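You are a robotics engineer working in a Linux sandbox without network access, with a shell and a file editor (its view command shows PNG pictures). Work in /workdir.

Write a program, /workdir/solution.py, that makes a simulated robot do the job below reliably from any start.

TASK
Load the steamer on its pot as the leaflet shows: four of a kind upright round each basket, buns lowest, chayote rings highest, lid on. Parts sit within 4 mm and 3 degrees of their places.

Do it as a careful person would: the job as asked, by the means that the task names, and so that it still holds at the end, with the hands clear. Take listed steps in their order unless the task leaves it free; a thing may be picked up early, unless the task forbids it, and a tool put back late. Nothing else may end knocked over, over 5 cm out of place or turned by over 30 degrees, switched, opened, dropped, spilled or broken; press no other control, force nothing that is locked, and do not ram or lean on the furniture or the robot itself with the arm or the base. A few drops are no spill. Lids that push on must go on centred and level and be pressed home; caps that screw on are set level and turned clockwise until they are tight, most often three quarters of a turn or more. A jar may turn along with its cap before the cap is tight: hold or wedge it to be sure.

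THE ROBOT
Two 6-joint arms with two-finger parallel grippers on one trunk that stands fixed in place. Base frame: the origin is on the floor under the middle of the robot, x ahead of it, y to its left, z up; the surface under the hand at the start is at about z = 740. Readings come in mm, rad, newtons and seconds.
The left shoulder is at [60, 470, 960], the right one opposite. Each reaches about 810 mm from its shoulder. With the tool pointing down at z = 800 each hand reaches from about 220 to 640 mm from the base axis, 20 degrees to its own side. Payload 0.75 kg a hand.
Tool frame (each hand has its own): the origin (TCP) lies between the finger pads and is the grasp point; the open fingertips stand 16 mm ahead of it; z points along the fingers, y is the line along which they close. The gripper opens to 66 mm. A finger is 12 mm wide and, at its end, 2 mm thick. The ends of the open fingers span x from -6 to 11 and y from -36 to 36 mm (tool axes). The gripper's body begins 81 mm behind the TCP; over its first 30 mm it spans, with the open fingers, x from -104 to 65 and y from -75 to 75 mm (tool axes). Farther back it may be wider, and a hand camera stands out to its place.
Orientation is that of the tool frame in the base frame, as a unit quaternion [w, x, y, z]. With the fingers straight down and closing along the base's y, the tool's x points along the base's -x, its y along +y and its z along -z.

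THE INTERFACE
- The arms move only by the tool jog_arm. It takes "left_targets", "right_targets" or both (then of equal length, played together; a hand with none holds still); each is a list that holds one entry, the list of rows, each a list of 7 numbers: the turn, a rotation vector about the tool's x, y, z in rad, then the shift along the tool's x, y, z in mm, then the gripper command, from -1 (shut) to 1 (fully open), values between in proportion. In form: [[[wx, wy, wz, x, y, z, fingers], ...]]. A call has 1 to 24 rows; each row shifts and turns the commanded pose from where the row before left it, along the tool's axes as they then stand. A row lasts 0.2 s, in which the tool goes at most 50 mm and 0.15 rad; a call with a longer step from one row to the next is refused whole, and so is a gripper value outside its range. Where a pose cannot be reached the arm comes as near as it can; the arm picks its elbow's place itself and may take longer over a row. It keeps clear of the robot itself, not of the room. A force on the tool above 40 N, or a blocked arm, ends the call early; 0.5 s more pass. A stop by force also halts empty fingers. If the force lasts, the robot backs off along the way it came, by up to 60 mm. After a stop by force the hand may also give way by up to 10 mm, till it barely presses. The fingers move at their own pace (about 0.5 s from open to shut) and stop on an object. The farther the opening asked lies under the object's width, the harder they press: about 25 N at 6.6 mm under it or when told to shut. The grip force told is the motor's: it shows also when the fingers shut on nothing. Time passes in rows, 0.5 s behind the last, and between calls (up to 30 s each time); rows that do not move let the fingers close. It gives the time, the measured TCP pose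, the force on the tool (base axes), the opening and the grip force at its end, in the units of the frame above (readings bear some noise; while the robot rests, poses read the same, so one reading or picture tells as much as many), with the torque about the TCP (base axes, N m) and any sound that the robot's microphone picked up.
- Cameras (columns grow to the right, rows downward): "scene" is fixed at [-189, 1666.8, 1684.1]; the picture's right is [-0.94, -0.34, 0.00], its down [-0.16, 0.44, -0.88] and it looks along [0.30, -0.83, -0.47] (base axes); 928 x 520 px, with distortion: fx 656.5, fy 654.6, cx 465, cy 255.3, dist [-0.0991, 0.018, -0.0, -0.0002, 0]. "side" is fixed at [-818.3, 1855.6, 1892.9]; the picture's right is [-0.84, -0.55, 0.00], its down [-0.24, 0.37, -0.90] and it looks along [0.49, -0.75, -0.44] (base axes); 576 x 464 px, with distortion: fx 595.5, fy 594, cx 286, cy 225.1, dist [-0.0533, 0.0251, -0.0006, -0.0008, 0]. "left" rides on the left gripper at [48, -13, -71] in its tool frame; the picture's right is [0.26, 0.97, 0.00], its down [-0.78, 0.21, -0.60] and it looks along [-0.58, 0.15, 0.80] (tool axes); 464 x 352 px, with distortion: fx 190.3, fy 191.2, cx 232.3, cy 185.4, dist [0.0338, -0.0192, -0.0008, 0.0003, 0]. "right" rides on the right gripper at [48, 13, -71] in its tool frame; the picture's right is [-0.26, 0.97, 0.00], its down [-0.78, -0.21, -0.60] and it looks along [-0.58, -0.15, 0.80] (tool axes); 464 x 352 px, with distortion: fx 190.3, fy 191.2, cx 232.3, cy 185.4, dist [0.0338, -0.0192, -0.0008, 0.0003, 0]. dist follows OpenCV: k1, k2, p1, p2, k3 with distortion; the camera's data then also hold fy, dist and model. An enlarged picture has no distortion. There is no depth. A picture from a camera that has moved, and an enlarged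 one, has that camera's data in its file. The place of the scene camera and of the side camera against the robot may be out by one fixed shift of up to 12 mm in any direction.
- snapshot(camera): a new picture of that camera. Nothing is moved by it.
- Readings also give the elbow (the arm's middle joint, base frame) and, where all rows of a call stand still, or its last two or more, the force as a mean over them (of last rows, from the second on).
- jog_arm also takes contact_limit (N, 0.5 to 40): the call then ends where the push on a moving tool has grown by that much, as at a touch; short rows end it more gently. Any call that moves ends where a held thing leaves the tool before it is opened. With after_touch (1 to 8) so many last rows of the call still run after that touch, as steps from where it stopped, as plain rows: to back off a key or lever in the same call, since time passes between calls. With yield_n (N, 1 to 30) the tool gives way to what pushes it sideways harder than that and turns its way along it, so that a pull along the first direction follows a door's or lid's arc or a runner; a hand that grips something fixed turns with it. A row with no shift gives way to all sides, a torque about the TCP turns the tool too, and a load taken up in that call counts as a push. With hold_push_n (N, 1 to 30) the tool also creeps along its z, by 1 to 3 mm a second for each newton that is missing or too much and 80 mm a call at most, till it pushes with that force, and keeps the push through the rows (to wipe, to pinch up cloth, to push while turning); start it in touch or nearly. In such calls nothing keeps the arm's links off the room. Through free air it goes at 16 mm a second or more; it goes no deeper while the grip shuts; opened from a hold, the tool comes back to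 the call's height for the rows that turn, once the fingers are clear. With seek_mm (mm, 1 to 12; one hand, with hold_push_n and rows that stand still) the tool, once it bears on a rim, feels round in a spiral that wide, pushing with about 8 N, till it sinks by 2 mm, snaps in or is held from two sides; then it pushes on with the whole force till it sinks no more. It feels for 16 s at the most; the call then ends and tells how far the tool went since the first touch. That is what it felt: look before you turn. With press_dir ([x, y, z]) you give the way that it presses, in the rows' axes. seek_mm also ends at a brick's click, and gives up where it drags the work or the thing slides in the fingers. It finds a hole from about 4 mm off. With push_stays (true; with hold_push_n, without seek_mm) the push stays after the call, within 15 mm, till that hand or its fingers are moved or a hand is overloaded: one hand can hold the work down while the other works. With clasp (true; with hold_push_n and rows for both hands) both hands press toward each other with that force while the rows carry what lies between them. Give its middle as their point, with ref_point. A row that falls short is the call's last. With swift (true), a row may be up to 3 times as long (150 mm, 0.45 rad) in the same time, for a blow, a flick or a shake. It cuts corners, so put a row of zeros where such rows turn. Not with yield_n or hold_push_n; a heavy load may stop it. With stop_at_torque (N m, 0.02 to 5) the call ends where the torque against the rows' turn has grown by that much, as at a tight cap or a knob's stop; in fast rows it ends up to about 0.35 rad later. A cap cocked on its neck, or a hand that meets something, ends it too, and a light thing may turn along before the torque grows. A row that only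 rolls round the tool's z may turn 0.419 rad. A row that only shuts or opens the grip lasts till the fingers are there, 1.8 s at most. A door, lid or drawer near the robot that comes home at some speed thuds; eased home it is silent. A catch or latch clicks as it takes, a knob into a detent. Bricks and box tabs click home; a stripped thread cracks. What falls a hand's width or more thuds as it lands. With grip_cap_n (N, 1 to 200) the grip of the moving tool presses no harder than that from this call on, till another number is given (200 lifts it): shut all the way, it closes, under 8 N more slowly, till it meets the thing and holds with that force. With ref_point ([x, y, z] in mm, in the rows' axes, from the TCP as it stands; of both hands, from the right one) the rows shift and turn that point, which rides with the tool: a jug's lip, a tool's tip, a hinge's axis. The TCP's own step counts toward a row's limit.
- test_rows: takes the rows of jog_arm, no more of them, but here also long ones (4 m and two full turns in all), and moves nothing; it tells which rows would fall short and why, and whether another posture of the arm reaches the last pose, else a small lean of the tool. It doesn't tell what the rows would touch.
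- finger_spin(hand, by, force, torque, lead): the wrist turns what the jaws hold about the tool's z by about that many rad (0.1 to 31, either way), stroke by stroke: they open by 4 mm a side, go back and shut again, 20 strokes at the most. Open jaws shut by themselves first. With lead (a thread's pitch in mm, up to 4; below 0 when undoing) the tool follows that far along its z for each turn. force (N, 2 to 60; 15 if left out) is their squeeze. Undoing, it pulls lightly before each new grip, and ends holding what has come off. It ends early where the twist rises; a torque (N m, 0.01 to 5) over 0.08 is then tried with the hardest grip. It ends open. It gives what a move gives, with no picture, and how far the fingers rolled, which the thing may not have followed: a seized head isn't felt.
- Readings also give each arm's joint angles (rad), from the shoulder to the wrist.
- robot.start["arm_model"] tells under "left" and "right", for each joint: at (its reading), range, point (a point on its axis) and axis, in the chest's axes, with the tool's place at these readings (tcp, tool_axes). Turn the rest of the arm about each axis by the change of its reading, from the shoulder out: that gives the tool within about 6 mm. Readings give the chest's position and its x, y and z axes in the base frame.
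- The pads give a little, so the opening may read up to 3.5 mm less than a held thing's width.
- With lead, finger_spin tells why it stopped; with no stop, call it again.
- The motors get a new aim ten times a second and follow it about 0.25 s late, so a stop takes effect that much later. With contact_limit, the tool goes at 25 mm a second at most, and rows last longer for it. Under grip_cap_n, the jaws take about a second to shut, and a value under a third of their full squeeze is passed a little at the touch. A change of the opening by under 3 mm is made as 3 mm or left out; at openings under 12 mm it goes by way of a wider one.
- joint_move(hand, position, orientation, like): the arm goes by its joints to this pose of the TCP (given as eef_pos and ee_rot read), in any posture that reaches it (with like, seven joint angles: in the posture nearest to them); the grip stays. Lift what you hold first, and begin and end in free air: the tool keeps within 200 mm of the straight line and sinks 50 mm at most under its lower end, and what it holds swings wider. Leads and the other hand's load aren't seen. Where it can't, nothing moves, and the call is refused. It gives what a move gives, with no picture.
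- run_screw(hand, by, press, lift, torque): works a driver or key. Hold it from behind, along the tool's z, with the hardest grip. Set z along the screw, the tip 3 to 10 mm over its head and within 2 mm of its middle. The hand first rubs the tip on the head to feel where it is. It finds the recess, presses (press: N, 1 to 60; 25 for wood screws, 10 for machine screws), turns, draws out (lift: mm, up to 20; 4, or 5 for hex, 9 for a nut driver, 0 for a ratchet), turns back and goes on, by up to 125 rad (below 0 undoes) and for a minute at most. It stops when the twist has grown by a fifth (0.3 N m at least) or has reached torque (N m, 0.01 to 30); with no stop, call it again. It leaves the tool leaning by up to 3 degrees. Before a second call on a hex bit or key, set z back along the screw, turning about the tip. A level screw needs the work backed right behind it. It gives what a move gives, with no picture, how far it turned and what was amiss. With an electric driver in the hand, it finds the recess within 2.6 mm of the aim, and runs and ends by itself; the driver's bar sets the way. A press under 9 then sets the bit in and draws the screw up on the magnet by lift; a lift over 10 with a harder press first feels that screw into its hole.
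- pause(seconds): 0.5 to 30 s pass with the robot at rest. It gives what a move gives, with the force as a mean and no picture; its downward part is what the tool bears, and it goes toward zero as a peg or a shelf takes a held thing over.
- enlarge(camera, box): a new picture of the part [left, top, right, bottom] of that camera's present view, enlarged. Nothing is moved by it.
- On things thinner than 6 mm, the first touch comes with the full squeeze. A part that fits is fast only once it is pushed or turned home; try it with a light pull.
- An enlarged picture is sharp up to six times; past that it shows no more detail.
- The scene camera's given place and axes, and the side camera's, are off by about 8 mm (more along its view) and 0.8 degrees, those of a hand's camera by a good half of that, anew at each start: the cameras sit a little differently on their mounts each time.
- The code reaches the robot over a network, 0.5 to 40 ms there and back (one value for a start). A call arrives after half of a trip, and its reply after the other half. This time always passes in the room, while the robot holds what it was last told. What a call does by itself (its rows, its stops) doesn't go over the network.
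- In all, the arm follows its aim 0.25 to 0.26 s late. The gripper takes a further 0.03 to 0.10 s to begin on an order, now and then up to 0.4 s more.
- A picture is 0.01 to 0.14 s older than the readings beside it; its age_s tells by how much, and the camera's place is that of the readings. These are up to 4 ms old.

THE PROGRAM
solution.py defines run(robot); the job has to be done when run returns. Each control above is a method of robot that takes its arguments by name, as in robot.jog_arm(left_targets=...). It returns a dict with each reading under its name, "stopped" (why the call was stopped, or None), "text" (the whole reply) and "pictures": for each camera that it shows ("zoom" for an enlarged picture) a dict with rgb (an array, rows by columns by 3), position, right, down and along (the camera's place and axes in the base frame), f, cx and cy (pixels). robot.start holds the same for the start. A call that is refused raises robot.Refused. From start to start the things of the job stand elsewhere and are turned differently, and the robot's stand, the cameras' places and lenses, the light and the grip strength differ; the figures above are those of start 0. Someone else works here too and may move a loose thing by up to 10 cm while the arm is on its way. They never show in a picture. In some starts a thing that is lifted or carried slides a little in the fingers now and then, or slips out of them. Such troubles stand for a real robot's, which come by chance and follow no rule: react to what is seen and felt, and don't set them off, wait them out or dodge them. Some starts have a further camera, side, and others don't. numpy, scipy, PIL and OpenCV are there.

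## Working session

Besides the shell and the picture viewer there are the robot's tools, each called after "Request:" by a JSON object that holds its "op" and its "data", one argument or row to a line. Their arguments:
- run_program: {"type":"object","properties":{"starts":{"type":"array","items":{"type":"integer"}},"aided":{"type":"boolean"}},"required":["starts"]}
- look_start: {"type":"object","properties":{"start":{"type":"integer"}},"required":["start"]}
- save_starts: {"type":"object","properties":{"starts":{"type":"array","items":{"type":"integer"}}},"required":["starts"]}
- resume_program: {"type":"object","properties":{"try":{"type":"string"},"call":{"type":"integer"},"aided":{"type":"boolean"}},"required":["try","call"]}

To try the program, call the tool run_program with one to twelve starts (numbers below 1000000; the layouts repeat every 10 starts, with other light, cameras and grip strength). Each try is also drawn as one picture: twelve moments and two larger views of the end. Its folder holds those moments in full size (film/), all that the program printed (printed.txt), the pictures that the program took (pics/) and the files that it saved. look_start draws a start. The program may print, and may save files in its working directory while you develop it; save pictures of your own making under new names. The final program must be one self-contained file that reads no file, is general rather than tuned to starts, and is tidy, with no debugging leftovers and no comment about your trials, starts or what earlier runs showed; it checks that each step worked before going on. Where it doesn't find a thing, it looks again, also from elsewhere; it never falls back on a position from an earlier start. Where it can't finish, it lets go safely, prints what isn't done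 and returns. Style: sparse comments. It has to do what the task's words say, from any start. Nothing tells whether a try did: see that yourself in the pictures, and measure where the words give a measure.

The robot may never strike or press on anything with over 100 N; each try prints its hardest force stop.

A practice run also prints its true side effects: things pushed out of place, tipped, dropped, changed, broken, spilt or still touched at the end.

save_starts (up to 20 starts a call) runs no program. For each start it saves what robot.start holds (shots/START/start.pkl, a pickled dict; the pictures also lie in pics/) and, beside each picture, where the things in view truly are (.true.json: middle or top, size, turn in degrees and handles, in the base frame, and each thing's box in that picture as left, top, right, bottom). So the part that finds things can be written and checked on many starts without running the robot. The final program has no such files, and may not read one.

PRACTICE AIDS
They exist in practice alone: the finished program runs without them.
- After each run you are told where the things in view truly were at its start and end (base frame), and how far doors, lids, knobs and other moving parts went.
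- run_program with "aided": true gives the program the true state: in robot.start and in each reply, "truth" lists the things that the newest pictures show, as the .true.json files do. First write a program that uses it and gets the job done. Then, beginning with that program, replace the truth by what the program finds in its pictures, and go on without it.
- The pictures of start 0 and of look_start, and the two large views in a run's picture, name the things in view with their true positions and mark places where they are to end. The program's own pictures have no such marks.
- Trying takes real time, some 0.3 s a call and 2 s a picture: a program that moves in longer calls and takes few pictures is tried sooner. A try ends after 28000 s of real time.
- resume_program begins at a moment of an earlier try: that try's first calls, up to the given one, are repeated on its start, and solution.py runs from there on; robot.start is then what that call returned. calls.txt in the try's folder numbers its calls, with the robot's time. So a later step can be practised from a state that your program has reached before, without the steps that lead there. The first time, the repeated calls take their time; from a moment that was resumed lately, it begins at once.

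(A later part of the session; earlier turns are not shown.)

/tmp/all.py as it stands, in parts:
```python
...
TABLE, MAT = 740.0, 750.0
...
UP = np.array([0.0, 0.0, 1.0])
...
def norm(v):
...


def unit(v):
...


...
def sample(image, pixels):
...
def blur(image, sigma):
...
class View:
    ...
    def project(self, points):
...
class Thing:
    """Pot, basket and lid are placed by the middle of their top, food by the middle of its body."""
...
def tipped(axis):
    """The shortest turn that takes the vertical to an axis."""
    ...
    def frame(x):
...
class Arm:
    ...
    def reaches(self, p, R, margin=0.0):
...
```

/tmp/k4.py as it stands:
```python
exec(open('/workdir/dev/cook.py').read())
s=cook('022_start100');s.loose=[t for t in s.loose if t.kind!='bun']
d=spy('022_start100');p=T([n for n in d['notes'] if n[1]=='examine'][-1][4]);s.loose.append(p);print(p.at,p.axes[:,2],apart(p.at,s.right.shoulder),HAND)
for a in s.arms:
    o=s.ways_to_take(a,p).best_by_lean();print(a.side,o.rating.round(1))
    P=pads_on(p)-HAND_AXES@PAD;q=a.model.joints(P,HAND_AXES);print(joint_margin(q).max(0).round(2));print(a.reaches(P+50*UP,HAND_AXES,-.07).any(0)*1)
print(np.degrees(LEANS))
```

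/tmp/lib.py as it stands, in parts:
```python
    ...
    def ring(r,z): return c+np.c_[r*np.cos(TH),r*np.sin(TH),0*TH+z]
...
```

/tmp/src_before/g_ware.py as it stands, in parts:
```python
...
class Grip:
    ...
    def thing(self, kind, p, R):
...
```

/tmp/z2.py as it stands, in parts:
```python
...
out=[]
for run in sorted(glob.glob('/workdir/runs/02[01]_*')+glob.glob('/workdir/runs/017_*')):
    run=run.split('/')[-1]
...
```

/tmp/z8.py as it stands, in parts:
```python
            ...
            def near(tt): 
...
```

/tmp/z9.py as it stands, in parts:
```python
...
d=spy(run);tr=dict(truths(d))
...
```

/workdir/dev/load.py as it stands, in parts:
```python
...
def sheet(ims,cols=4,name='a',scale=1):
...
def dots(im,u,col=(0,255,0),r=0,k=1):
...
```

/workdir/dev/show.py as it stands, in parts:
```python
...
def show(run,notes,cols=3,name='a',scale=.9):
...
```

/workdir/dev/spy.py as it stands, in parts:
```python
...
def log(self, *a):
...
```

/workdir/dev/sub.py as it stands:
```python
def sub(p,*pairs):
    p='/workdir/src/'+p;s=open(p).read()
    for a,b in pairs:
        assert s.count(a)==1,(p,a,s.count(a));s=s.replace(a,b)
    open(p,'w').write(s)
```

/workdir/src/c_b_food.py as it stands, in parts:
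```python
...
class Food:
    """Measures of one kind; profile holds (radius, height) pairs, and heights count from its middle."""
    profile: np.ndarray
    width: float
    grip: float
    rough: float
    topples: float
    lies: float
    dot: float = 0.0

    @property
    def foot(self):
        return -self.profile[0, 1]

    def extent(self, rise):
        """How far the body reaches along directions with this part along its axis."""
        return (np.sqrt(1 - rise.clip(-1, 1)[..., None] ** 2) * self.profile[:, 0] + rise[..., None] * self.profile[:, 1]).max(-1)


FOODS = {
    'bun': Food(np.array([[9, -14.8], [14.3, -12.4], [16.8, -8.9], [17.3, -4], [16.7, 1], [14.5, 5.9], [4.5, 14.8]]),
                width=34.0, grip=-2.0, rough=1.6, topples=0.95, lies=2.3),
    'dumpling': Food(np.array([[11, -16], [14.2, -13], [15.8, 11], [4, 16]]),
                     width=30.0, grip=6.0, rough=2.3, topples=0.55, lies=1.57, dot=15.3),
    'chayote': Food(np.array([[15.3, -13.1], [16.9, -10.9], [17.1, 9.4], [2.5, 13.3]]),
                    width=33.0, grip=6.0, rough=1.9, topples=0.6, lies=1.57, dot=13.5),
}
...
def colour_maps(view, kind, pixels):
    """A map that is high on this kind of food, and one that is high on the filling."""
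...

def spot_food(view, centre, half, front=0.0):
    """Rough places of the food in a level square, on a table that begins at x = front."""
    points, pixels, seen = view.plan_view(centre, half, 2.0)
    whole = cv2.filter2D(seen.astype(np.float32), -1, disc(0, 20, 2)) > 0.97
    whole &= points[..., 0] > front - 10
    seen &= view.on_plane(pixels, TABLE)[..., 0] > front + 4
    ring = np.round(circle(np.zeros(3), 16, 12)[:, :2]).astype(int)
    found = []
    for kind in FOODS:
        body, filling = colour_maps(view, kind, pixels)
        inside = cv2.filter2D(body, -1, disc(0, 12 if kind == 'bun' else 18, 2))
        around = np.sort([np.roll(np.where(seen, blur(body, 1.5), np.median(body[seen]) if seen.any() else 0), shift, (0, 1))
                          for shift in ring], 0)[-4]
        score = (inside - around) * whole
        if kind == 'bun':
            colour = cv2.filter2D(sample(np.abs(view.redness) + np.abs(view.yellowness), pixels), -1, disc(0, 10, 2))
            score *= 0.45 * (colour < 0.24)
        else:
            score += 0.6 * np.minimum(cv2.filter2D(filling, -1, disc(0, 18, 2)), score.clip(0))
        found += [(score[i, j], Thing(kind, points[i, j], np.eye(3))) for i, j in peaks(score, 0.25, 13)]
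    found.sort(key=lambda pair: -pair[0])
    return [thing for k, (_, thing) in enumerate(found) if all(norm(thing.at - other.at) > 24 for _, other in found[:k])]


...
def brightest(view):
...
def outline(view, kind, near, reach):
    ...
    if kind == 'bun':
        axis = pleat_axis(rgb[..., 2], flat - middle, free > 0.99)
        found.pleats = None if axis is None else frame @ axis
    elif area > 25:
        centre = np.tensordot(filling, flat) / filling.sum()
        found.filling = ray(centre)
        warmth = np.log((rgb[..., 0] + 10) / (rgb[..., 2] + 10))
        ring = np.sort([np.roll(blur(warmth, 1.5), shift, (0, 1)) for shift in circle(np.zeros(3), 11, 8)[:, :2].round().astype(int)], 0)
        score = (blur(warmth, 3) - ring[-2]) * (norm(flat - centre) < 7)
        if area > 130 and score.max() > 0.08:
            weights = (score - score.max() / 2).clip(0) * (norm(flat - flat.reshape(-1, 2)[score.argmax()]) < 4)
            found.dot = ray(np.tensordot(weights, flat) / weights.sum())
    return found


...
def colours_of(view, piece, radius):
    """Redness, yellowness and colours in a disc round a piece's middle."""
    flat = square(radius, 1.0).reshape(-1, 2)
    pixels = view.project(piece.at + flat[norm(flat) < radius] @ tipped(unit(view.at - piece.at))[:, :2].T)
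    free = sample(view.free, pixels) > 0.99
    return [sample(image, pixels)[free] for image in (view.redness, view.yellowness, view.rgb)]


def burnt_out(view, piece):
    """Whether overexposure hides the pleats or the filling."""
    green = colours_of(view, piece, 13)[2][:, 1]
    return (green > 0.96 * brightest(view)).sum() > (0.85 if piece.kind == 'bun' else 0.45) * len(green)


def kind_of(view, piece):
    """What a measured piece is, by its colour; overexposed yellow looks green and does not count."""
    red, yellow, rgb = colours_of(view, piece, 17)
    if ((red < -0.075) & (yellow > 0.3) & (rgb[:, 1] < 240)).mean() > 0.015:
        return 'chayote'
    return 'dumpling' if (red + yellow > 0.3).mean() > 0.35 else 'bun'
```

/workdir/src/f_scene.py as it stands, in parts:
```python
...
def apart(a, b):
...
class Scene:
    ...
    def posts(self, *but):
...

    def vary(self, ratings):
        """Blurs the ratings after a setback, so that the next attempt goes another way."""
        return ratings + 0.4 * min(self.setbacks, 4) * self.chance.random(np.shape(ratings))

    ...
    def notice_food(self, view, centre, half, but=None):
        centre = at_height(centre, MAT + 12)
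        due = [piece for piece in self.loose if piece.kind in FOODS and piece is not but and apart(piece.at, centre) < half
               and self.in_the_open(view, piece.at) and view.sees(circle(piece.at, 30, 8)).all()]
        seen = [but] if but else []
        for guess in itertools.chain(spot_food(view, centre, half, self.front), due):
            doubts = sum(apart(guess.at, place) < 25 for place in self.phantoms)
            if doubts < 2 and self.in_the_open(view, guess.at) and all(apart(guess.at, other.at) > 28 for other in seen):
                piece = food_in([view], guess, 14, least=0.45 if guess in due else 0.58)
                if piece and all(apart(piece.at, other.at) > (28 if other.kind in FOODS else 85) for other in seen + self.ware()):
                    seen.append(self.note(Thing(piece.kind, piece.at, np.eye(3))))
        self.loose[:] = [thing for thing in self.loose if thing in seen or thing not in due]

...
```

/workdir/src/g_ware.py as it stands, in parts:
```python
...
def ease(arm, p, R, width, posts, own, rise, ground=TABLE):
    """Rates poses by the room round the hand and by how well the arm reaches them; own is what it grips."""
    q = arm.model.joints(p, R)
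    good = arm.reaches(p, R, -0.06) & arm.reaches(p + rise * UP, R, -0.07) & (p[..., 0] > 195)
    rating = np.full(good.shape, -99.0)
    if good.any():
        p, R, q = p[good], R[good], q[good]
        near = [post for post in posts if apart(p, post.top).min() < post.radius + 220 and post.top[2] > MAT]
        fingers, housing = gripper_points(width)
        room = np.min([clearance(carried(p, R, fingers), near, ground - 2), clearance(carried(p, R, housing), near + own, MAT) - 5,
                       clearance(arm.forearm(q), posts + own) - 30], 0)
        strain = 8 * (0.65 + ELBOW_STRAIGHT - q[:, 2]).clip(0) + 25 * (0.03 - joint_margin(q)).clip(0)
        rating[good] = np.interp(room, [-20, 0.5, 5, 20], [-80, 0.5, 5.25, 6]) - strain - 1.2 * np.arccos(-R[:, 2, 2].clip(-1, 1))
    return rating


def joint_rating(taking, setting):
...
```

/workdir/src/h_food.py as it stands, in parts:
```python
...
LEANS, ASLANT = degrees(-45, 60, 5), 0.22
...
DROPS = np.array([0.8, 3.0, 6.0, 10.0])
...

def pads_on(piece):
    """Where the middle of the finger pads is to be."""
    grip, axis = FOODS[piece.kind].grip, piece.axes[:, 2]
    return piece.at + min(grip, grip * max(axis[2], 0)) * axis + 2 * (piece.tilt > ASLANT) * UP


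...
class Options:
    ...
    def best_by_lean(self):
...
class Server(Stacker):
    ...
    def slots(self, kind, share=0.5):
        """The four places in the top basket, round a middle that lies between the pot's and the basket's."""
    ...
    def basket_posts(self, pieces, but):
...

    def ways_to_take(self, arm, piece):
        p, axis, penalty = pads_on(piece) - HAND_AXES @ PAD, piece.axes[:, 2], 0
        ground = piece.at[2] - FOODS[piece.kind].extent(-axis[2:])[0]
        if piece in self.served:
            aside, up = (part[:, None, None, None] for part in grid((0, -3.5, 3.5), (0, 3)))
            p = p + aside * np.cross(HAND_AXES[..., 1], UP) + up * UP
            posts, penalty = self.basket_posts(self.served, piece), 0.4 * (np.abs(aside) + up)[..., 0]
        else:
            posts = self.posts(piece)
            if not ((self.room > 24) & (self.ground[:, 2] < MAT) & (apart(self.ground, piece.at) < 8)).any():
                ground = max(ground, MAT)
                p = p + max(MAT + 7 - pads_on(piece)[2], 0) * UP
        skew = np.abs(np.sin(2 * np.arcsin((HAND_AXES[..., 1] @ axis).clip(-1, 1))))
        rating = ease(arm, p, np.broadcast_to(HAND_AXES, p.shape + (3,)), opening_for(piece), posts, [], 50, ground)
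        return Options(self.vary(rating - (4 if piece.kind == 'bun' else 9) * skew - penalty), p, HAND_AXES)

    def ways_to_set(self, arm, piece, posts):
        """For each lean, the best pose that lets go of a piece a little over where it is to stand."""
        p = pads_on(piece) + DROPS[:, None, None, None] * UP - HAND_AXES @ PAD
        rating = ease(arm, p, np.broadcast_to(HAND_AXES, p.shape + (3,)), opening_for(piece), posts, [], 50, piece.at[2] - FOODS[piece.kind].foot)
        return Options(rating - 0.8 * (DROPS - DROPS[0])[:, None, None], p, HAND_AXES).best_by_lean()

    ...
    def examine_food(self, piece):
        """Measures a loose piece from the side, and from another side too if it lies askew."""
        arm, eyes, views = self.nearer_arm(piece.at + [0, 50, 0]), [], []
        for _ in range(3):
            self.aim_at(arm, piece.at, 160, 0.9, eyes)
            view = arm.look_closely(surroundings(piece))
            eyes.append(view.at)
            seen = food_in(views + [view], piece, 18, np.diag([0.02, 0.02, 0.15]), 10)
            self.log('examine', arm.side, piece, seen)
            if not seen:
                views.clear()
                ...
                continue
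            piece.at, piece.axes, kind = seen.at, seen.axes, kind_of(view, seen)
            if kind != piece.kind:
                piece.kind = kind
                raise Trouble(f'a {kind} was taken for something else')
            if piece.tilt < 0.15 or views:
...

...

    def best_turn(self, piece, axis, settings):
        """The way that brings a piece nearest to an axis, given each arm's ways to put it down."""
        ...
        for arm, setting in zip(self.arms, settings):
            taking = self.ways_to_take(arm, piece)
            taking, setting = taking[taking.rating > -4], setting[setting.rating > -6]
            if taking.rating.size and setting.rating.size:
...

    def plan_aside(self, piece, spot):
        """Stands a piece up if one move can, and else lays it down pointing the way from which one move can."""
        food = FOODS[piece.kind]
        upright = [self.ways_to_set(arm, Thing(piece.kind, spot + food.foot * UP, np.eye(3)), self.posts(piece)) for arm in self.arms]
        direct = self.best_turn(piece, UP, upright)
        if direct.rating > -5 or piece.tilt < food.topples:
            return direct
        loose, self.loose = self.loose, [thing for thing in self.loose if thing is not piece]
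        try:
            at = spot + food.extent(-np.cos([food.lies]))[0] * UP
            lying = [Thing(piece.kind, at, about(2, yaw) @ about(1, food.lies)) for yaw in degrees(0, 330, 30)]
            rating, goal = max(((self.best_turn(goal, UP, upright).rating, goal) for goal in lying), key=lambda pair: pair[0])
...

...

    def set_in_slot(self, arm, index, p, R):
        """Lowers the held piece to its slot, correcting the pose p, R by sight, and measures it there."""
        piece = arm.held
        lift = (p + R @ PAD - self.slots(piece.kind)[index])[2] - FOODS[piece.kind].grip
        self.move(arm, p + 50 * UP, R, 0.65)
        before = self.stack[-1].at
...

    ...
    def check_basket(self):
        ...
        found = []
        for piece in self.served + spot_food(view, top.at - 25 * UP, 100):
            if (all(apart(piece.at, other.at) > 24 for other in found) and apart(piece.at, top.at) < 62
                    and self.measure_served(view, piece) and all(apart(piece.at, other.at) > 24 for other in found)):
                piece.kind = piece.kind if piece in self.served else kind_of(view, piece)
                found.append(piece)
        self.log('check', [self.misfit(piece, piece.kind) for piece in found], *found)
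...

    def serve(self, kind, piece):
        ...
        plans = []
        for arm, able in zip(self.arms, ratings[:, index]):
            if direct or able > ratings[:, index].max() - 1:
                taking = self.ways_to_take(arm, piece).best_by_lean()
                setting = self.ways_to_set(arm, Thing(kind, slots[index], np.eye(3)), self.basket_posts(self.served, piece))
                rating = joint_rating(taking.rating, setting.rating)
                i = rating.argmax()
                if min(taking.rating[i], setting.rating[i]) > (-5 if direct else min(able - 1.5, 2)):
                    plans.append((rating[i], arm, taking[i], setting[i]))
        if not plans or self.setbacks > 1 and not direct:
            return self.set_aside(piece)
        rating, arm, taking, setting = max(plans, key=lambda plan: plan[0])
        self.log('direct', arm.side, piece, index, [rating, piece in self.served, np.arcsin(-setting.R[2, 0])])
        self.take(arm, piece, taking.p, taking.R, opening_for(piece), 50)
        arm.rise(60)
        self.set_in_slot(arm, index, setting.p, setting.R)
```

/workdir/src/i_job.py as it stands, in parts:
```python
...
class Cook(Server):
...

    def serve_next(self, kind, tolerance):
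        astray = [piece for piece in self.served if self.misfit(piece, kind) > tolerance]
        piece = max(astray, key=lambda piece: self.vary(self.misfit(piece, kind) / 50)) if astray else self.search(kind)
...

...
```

```bash
cd /workdir; cat > /tmp/k3.py <<'E'
exec(open('/tmp/k2.py').read().split("if __name__")[0])
def f(o,r):
    rgb=np.minimum(blur(o['rgb'],.7),255*o['white'].min())[(norm(flat)<r)&o['free']]
    R,G,B=np.log(rgb+4).T;red,yel=R-G,G-B
    return (((red-yel>.05)&(red>.06))|(yel-1.8*red>.17)).mean()+(red+yel>.3).mean()
for r in(13,14,15,16): print(r,np.sort([f(o,r) for o in D if o['true']=='bun'])[-4:].round(3),np.sort([f(o,r) for o in D if o['true']=='dumpling'])[:4].round(2))
E
python3 /tmp/k3.py
cat > /tmp/e1.py <<'E'
exec(open('dev/sub.py').read())
sub('c_b_food.py',
("""    \"\"\"Measures of one kind; profile holds (radius, height) pairs, and heights count from its middle.\"\"\"
""","""    \"\"\"Measures of one kind; profile holds (radius, height) pairs, and heights count from its middle.

    The pads hold it at the height grip, or lower by deeper where there is room.
    \"\"\"
"""),
("    grip: float\n","    grip: float\n    deeper: float\n"),
("grip=-2.0,","grip=-2.0, deeper=2.5,"),("width=30.0, grip=6.0,","width=30.0, grip=4.5, deeper=4.0,"),("width=33.0, grip=6.0,","width=33.0, grip=6.0, deeper=5.0,"),
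("def spot_food(view, centre, half, front=0.0):","def spot_food(view, kinds, centre, half, front=0.0):"),
("    for kind in FOODS:\n        body, filling","    for kind in kinds:\n        body, filling"),
("""    \"\"\"Redness, yellowness and colours in a disc round a piece's middle.\"\"\"
""","""    \"\"\"The colours in a disc round a piece's middle.\"\"\"
"""),
("""    free = sample(view.free, pixels) > 0.99
    return [sample(image, pixels)[free] for image in (view.redness, view.yellowness, view.rgb)]
""","""    return sample(blur(view.rgb, 0.7), pixels)[sample(view.free, pixels) > 0.99]
"""),
("colours_of(view, piece, 13)[2][:, 1]","colours_of(view, piece, 13)[:, 1]"),
("""    \"\"\"What a measured piece is, by its colour; overexposed yellow looks green and does not count.\"\"\"
    red, yellow, rgb = colours_of(view, piece, 17)
    if ((red < -0.075) & (yellow > 0.3) & (rgb[:, 1] < 240)).mean() > 0.015:
        return 'chayote'
    return 'dumpling' if (red + yellow > 0.3).mean() > 0.35 else 'bun'
""","""    \"\"\"What a measured piece is, by its colour; overexposure is taken for white.\"\"\"
    def hues(radius):
        return -np.diff(np.log(np.minimum(colours_of(view, piece, radius), 255 * view.model.white.min()) + 4)).T

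    red, yellow = hues(17)
    if ((red < -0.075) & (yellow > 0.3)).mean() > 0.015:
        return 'chayote'
    red, yellow = hues(15)
    vivid = (red > np.maximum(yellow + 0.05, 0.06)) | (yellow - 1.8 * red > 0.17)
    return 'dumpling' if vivid.mean() + (red + yellow > 0.3).mean() > 0.27 else 'bun'
"""))
sub('f_scene.py',
("spot_food(view, centre, half, self.front)","spot_food(view, self.kinds_left(), centre, half, self.front)"),
("""    def vary(self, ratings):""","""    def kinds_left(self):
        \"\"\"The kinds of food that are not yet covered by a basket.\"\"\"
        return list(FOODS)[min(max(len(self.stack) - 2, 0), 2):]

    def vary(self, ratings):"""))
sub('h_food.py',
("""def pads_on(piece):
    \"\"\"Where the middle of the finger pads is to be.\"\"\"
    grip, axis = FOODS[piece.kind].grip, piece.axes[:, 2]
""","""def pads_on(piece, depth=0.0):
    \"\"\"Where the middle of the finger pads is to be.\"\"\"
    grip, axis = FOODS[piece.kind].grip - depth, piece.axes[:, 2]
"""),
("def ways_to_take(self, arm, piece):\n        p, axis, penalty = pads_on(piece)","def ways_to_take(self, arm, piece, depth=0.0):\n        p, axis, penalty = pads_on(piece, depth)"),
("""            if not ((self.room > 24) & (self.ground[:, 2] < MAT) & (apart(self.ground, piece.at) < 8)).any():
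                ground = max(ground, MAT)
                p = p + max(MAT + 7 - pads_on(piece)[2], 0) * UP
""",""),
("def ways_to_set(self, arm, piece, posts):","def ways_to_set(self, arm, piece, posts, depth=0.0):"),
("p = pads_on(piece) + DROPS","p = pads_on(piece, depth) + DROPS"),
("""            if kind != piece.kind:
""","""            if kind != piece.kind and kind in self.kinds_left():
"""),
("def best_turn(self, piece, axis, settings):","def best_turn(self, piece, axis, settings, depth=0.0):"),
("            taking = self.ways_to_take(arm, piece)\n","            taking = self.ways_to_take(arm, piece, depth)\n"),
("""        food = FOODS[piece.kind]
        upright = [self.ways_to_set(arm, Thing(piece.kind, spot + food.foot * UP, np.eye(3)), self.posts(piece)) for arm in self.arms]
        direct = self.best_turn(piece, UP, upright)
        if direct.rating > -5 or piece.tilt < food.topples:
""","""        food = FOODS[piece.kind]
        standing = Thing(piece.kind, spot + food.foot * UP, np.eye(3))
        for depth in (food.deeper, 0.0) if piece.tilt < ASLANT else (0.0,):
            upright = [self.ways_to_set(arm, standing, self.posts(piece), depth) for arm in self.arms]
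            direct = self.best_turn(piece, UP, upright, depth)
            if direct.rating > 2:
                break
        if direct.rating > -5 or piece.tilt < food.topples:
"""),
("""    def set_in_slot(self, arm, index, p, R):""","""    def set_in_slot(self, arm, index, p, R, depth):"""),
("[2] - FOODS[piece.kind].grip\n","[2] - FOODS[piece.kind].grip + depth\n"),
("spot_food(view, top.at - 25 * UP, 100)","spot_food(view, self.kinds_left(), top.at - 25 * UP, 100)"),
("""                piece.kind = piece.kind if piece in self.served else kind_of(view, piece)
""","""                if piece not in self.served and kind_of(view, piece) in self.kinds_left():
                    piece.kind = kind_of(view, piece)
"""),
("""        for arm, able in zip(self.arms, ratings[:, index]):
            if direct or able > ratings[:, index].max() - 1:
                taking = self.ways_to_take(arm, piece).best_by_lean()
                setting = self.ways_to_set(arm, Thing(kind, slots[index], np.eye(3)), self.basket_posts(self.served, piece))
                rating = joint_rating(taking.rating, setting.rating)
                i = rating.argmax()
                if min(taking.rating[i], setting.rating[i]) > (-5 if direct else min(able - 1.5, 2)):
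                    plans.append((rating[i], arm, taking[i], setting[i]))
""","""        for (arm, able), depth in itertools.product(zip(self.arms, ratings[:, index]), (0.0, FOODS[kind].deeper)):
            if direct or able > ratings[:, index].max() - 1:
                taking = self.ways_to_take(arm, piece, depth).best_by_lean()
                setting = self.ways_to_set(arm, Thing(kind, slots[index], np.eye(3)), self.basket_posts(self.served, piece), depth)
                rating = joint_rating(taking.rating, setting.rating)
                i = rating.argmax()
                if min(taking.rating[i], setting.rating[i]) > (3 if depth else -5 if direct else min(able - 1.5, 2)):
                    plans.append((rating[i] + depth, arm, taking[i], setting[i], depth))
"""),
("rating, arm, taking, setting = max(","rating, arm, taking, setting, depth = max("),
("np.arcsin(-setting.R[2, 0])])\n        self.take","np.arcsin(-setting.R[2, 0]), depth])\n        self.take"),
("self.set_in_slot(arm, index, setting.p, setting.R)","self.set_in_slot(arm, index, setting.p, setting.R, depth)"))
sub('i_job.py',
("""    def serve_next(self, kind, tolerance):
""","""    def review_food(self, kind):
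        \"\"\"Examines the other pieces if this kind is not to be found, since one may have been mistaken.\"\"\"
        pieces = [thing for thing in self.loose if thing.kind in FOODS]
        for piece in pieces:
            piece.kind = piece.kind if piece.kind in self.kinds_left() else kind
        if self.setbacks > 3 and all(piece.kind != kind for piece in pieces):
            for piece in pieces:
                if piece in self.loose:
                    self.examine_food(piece)

    def serve_next(self, kind, tolerance):
        self.review_food(kind)
"""))
sub('g_ware.py',("good = arm.reaches(p, R, -0.06) & arm.reaches(p + rise * UP, R, -0.07)","good = arm.reaches(p, R, -0.075) & arm.reaches(p + rise * UP, R, -0.075)"))
E
python3 /tmp/e1.py; python3 /tmp/k4.py | grep right; cat > /tmp/k3.py <<'E'
exec(open('/tmp/k2.py').read().split("if __name__")[0])
def f(o,r):
    rgb=np.minimum(blur(o['rgb'],.7),255*o['white'].min())[(norm(flat)<r)&o['free']]
    R,G,B=np.log(rgb+4).T;red,yel=R-G,G-B
    return ((red<-.075)&(yel>.3)).mean()
for k in FOODS: v=np.sort([f(o,17) for o in D if o['true']==k]);print(k,v[:3].round(3),v[-3:].round(3))
E
python3 /tmp/k3.py
```

```text
13 [0.05 0.07 0.1  0.21] [0.15 0.24 0.31 0.37]
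14 [0.08 0.09 0.13 0.23] [0.21 0.31 0.38 0.44]
15 [0.1  0.11 0.16 0.24] [0.28 0.39 0.46 0.51]
16 [0.13 0.13 0.18 0.25] [0.39 0.48 0.54 0.57]
right [-99.2 -99.2 -99.2 -99.2 -99.2 -99.2 -99.2 -99.2 -99.2 -99.2 -99.2 -99.2 -99.2 -99.2 -99.2 -99.2 -99.2 -99.2 -99.2 -99.2 -42.1 -74.2]
bun [0. 0. 0.] [0.   0.   0.01]
dumpling [0. 0. 0.] [0. 0. 0.]
chayote [0.04 0.14 0.15] [0.99 1.   1.  ]
```

```bash
cd /workdir; cat > /tmp/e1.py <<'E'
exec(open('dev/sub.py').read())
sub('g_ware.py',("good = arm.reaches(p, R, -0.075) & arm.reaches(p + rise * UP, R, -0.075)","good = arm.reaches(p, R, -0.06) & arm.reaches(p + rise * UP, R, -0.07)"))
sub('c_b_food.py',("""    def hues(radius):
        return -np.diff(np.log(np.minimum(colours_of(view, piece, radius), 255 * view.model.white.min()) + 4)).T

    red, yellow = hues(17)
""","""    red, yellow = -np.diff(np.log(np.minimum(colours_of(view, piece, 16), 255 * view.model.white.min()) + 4)).T
"""),("    red, yellow = hues(15)\n",""),("> 0.27 else","> 0.32 else"))
E
python3 /tmp/e1.py; python3 dev/show.py 022_start112 495 522 | cut -c1-150; python3 dev/show.py 022_start119 415 436 | cut -c1-150; python3 dev/show.py 022_start119 580 600 | cut -c1-150;python3 dev/show.py 022_start114 503 512 | cut -c1-250; python3 dev/ev.py '022_*' | grep -v food | cut -c5-
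```

```text
498 watch bas[506.   85.8 968.4] y-106.9 t2.4 bas[506.1  86.2 968.4] y-106.8 t2.5 bas[504.4  89.2 905.7] y-107.3 t0.0
498 over [ 0.49 -0.06 14.66] [0.01 0.09 0.09]
500 step [ 0.01  0.34 -0.06] [-0.30, -0.30, -0.90]
501 step [ 0.84 -0.16 -1.01] [2.80, -3.90, 1.00]
502 watch bas[504.8  86.4 958.7] y-107.0 t2.6 bas[504.8  86.1 958.7] y-107.1 t2.4 bas[504.4  89.2 905.7] y-107.3 t0.0
502 in [-0.88 -0.33  5.03] [-0.18  0.19 -0.24] 2.41
505 watch bas[504.8  86.1 958.7] y-107.1 t2.4 bas[504.1  87.9 953.7] y-107.0 t0.2 bas[504.4  89.2 905.7] y-107.3 t0.0
505 done basket [-0.56 -0.64 -0.03] 0.23 -0.17
508 examine right cha[478.4 -96.3 762.4] y0.0 t0.0 cha[479.1 -97.1 763.4] y0.0 t0.0
509 direct left cha[479.1 -97.1 763.4] y0.0 t0.0 3 [3.00, False, 0.70]
510 T 510 the left arm finds no free way
512 examine right cha[479.1 -97.1 763.4] y0.0 t0.0 cha[477.9 -96.8 763.7] y0.0 t0.0
513 direct left cha[477.9 -96.8 763.7] y0.0 t0.0 3 [3.13, False, 0.70]
515 T 515 the left arm finds no free way
517 examine right cha[477.9 -96.8 763.7] y0.0 t0.0 cha[477.3 -96.4 764. ] y0.0 t0.0
518 aside right cha[477.3 -96.4 764. ] y0.0 t0.0 [328.44  -0.35 740.  ] 8.33 [0. 0. 0.]
520 hover right cha[477.3 -96.4 764. ] y0.0 t0.0 cha[478.8 -94.5 764.3] y0.0 t0.0
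416 plan basket 5.48 5.36 1.80 grip[-38. -62. -15.][-0.38  0.32 -0.87]
420 hover left bas[356.4 462.2 802.3] y3.5 t6.4 bas[356.2 462.3 802.8] y3.5 t6.4
422 down [ 0.05  0.28 -1.46]
423 shut basket 4.20
428 rim2 [-0.16 -0.21  0.02]
430 watch bas[475.3 -16.2 996.3] y-170.8 t2.6 bas[469.5 -10.5 982.2] y-177.3 t11.8 bas[485.4 -28.8 906.1] y8.5 t0.0
431 align 0.41
431 T 431 the left arm cannot follow its path
580 slot right 3 [-0.45  0.25 -0.62] [ 0.45 -0.25  1.42]
583 left cha[514.9 -51.3 923.1] y0.0 t0.0 False [ 0.38 -0.12  0.19]
585 check [1.97, 1.11, 1.54, 1.02] cha[505.    1.9 922.9] y0.0 t0.0 cha[463.2 -59.4 923.1] y0.0 t0.0 cha[453.8  -8.3 923.3] y0.0 t0.0 cha[514.9 -51.3 
588 plan lid 5.17 5.11 2.37 grip[ 1. -3. 22.][-0.24  0.66 -0.71]
592 hover left lid[622.6 455.7 775. ] y-54.9 t5.4 lid[651.8 462.9 774.6] y-57.1 t4.7
592 T 592 a lid is not where it was
594 plan lid 5.01 5.11 2.33 grip[-3. -1. 22.][ 0.66  0.24 -0.71]
600 hover left lid[651.8 463.  775. ] y-57.4 t4.5 lid[652.4 463.3 774.4] y-57.6 t4.9
503 slot left 1 [-0.43 -0.57  0.28] [0.43 0.57 0.52]
506 left dum[447.2 106.2 878.2] y0.0 t0.0 False [-0.79 -0.73 -0.08]
508 check [101.00, 1.87, 1.27, 1.60] dum[498.5  93.3 877.4] y9.6 t45.6 dum[513.3 144.7 877.5] y0.0 t0.0 dum[461.1 159.  877.5] y0.0 t0.0 dum[447.3 106.  877.3] y0.0 t0.0
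508 T 508 not all the food was seen upright in the basket
511 check [100.91, 1.97, 1.01, 1.86] dum[497.8  93.8 877.1] y12.7 t50.6 dum[513.3 144.2 877.2] y0.0 t0.0 dum[461.1 158.4 877.1] y0.0 t0.0 dum[446.9 105.6 877.1] y0.0 t0.0
511 aside left dum[497.8  93.8 877.1] y12.7 t50.6 [284.51  29.81 740.  ] -1.84 [10.   50.   10.77]
start100 B1 true [-1  0] -1 bel [-0.4 -0.7] -0.1
start107 B1 true [0 0] +0 bel [-0.   0.3] -0.2 | B2 true [ 0 -1] +0 bel [-0.  -0.9] +0.1 | B3 true [-2 -2] -1 bel [-1.7 -2. ] -1.0 | B4 true [-7 13] +1 bel [-0.8 -0.4] +0.3
start112 B1 true [0 1] +0 bel [-0.1  0.4] -0.2 | B2 true [-1  2] +1 bel [-0.4  1.2] -0.5 | B3 true [-1  1] +1 bel [-0.8 -0.1] -0.2 | B4 true ? +0 bel [-0.3 -1.1] -0.0
start113 B1 true [ 1 -1] +2 bel [ 1.  -0.2] +0.5 | B2 true [-1 -1] +1 bel [-0.7 -1.3] +0.6
start114 B1 true [-1  1] +0 bel [-0.3  1. ] +0.1 | B2 true [-1  0] +1 bel [-0.4 -0.3] +0.2 | B3 true [-1  0] +0 bel [-0.7 -0.9] -0.2 | B4 true ? +0 bel [0.1 0.7] -0.2
start115 B1 true [ 1 -2] +0 bel [ 0.9 -0.7] -0.2 | B2 true [ 0 -1] +0 bel [0.4 0.2] +0.3 | B3 true [ 1 -1] +0 bel [ 1.1 -0.8] +0.3 | B4 true ? +0 bel [ 1.  -1.3] +0.7
start116 B1 true [0 0] +0 bel [-0.1 -0.3] +0.2 | B2 true [0 1] +0 bel [ 0.3 -0. ] +0.3 | B3 true [0 1] -1 bel [ 0.5 -0.7] -0.5 | B4 true ? +0 bel [-0.1  0.3] -0.4
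start117 B1 true [ 0 -1] +0 bel [ 0.  -0.7] -0.2 | B2 true [-1  0] +0 bel [-0.6 -0.7] -0.1 | B3 true [-1  1] +0 bel [ 0.1 -0.1] +0.4 | B4 true [-6 13] +4 bel [0.9 1.3] +0.0
start118 B1 true [ 0 -1] +0 bel [ 0.8 -0.3] +0.3 | B2 true [-1 -1] +0 bel [-0.2 -0.8] +0.0 | B3 true [0 0] +0 bel [0.  0.3] +0.1 | B4 true ? +0 bel [-0.2 -1.1] -0.3
start119 B1 true [-1  0] -1 bel [-0.9 -0.2] -0.0 | B2 true [0 0] -1 bel [ 0.7 -0.4] -0.6 | B3 true [-1  0] +0 bel [-0.9 -1. ] -0.1 | B4 true ? +0 bel [0.3 0.8] +0.3
start120 B1 true [-1 -1] -1 bel [-0.6 -0.5] -0.3 | B2 true [-2 -1] +0 bel [-1.8 -1.2] -0.4 | B3 true [-3  0] -1 bel [-2.2 -0.1] -1.4 | B4 true ? +0 bel [-0.8  0.7] -0.1
start121 B1 true [-1 -1] +0 bel [-0.2 -0.4] -0.7 | B2 true [-2  0] +1 bel [-1.3  0.4] +0.1
```

```bash
cd /workdir; python3 /tmp/z9.py 022_start114 506 508 dumpling | cut -c1-300; python3 /tmp/z9.py 022_start119 422 434 basket 925| cut -c1-200;  python3 /tmp/z9.py 022_start119 589 593 lid| cut -c1-200; python3 - <<'E'
exec(open('/workdir/dev/show.py').read().split("if __name__")[0])
ims=show('022_start114',lambda d:[(n[0],'x',*n[3:]) for n in d['notes'] if n[1]=='check' and 507<n[0]<512],name=None)
ims+=show('022_start119',lambda d:[n for n in d['notes'] if n[1]=='watch' and n[0]==430],name=None)
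sheet(ims,3,'a',.92)
E
```

```text
506 jog_arm l [ 480.  166. 1000.] w65.9 F[0.7, -1.1, -2.0]  [([500.0, 103.0, 878.0], 25.0, 0), ([513.0, 154.0, 878.0], 1.0, 0), ([448.0, 115.0, 878.0], 26.0, 0), ([461.0, 167.0, 878.0], 17.0, 0)]
507 enlarge  [([500.0, 103.0, 878.0], 25.0, 0), ([513.0, 154.0, 878.0], 1.0, 0), ([448.0, 115.0, 878.0], 26.0, 0), ([461.0, 167.0, 878.0], 17.0, 0)]
422 jog_arm l [321. 392. 796.] w4.2 F[1.1, -1.1, 3.5]  []
423 jog_arm l [320. 391. 881.] w4.0 F[0.6, -0.6, -3.3]  []
424 jog_arm l [362. 341. 968.] w3.8 F[-2.0, 1.1, -0.9]  [([431.0, 347.0, 936.0], -50.0, 10)]
425 jog_arm l [402. 256. 967.] w3.8 F[-3.6, 2.8, -1.8]  [([440.0, 193.0, 944.0], -115.0, 8)]
426 jog_arm l [413. 150. 988.] w3.7 F[-1.6, 3.0, -1.0]  [([384.0, 85.0, 955.0], -177.0, 12)]
427 enlarge  [([384.0, 85.0, 955.0], -177.0, 12)]
428 jog_arm l [500.  48. 987.] w3.7 F[-5.1, 5.1, -2.3]  [([471.0, -17.0, 955.0], -177.0, 12)]
429 enlarge  [([471.0, -17.0, 955.0], -177.0, 12)]
430 snapshot  [([471.0, -17.0, 955.0], -177.0, 12)]
431 jog_arm l [500.  48. 987.] w3.7 F[-5.8, 5.0, -1.9]  [([471.0, -17.0, 955.0], -177.0, 12)]
432 jog_arm l [ 498.   48. 1027.] w3.7 F[-4.0, 4.5, -2.5]  [([470.0, -16.0, 995.0], -177.0, 12)]
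433 jog_arm l [ 467.  203. 1013.] w3.7 F[5.1, -4.7, -0.4]  [([509.0, 143.0, 989.0], -111.0, 9)]
589 enlarge  []
590 jog_arm l [620. 448. 842.] w37.6 F[0.2, 0.1, 1.0]  []
591 snapshot  []
592 jog_arm l [609. 449. 890.] w65.6 F[-7.6, 0.6, -1.4]  []
```

View /workdir/v/a.png

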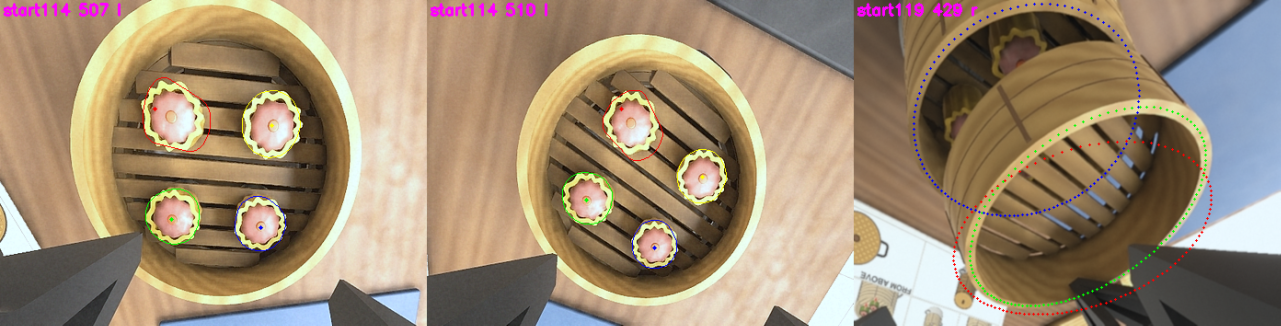

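```bash
cd /workdir; cat > /tmp/e1.py <<'E'
exec(open('dev/sub.py').read())
sub('c_b_food.py',
("""        score = (blur(warmth, 3) - ring[-2]) * (norm(flat - centre) < 7)
""","""        score = (blur(warmth, 3) - ring[-2]) * (norm(flat - centre) < 9) * (blur(body - filling, 3) + blur(1 - body, 8) < 9)
"""))
E
sed -i "s/'022_\*'//" /tmp/z2.py; sed -i "s#glob.glob('/workdir/runs/02\[01\]_\*')#glob.glob('/workdir/runs/02[012]_*')#" /tmp/z2.py; python3 /tmp/z2.py >/dev/null
cat > /tmp/k7.py <<'E'
exec(open('/tmp/z3.py').read().split("            o=outline")[0]+"""
            if k=='bun': continue
            step,half=.4,40.;frame=tipped(unit(v.at-near.at));offs=np.arange(-half,half+step/2,step);flat=np.stack(np.meshgrid(offs,offs),-1)
            pix=v.project(near.at+flat@frame[:,:2].T);o=outline(v,k,near.at,12)
            def fl(r): return None if r is None else (v.at+r*((near.at-v.at)@frame[:,2]/(r@frame[:,2]))-near.at)@frame[:,:2]
            cases.append(dict(run=r['run'],k=r['k'],kind=k,rgb=sample(v.rgb,pix)[40:-40,40:-40].astype(np.float16),fill=colour_maps(v,k,pix)[1][40:-40,40:-40].astype(np.float16),dot=fl(o.dot),true=fl(unit(c+off+FOODS[k].dot*UP-v.at)),centre=fl(o.filling),top=brightest(v)))
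pickle.dump(cases,open('/tmp/dots.pkl','wb'))
bad=[c for c in cases if c['dot'] is not None and norm(c['dot']-c['true'])>3.5];print(len(cases),len(bad),sum(c['dot'] is None for c in cases))
ims=[]
for c in bad[:24]:
    im=c['rgb'].astype(np.float32).clip(0,255).astype(np.uint8).copy();dots(im,(c['dot']+24)/.4,(0,0,255),2);dots(im,(c['centre']+24)/.4,(0,160,0),2);ims.append(im)
sheet(ims,8,'a',1.3)
""")
E
python3 /tmp/k7.py
```

```text
701 12 25
```

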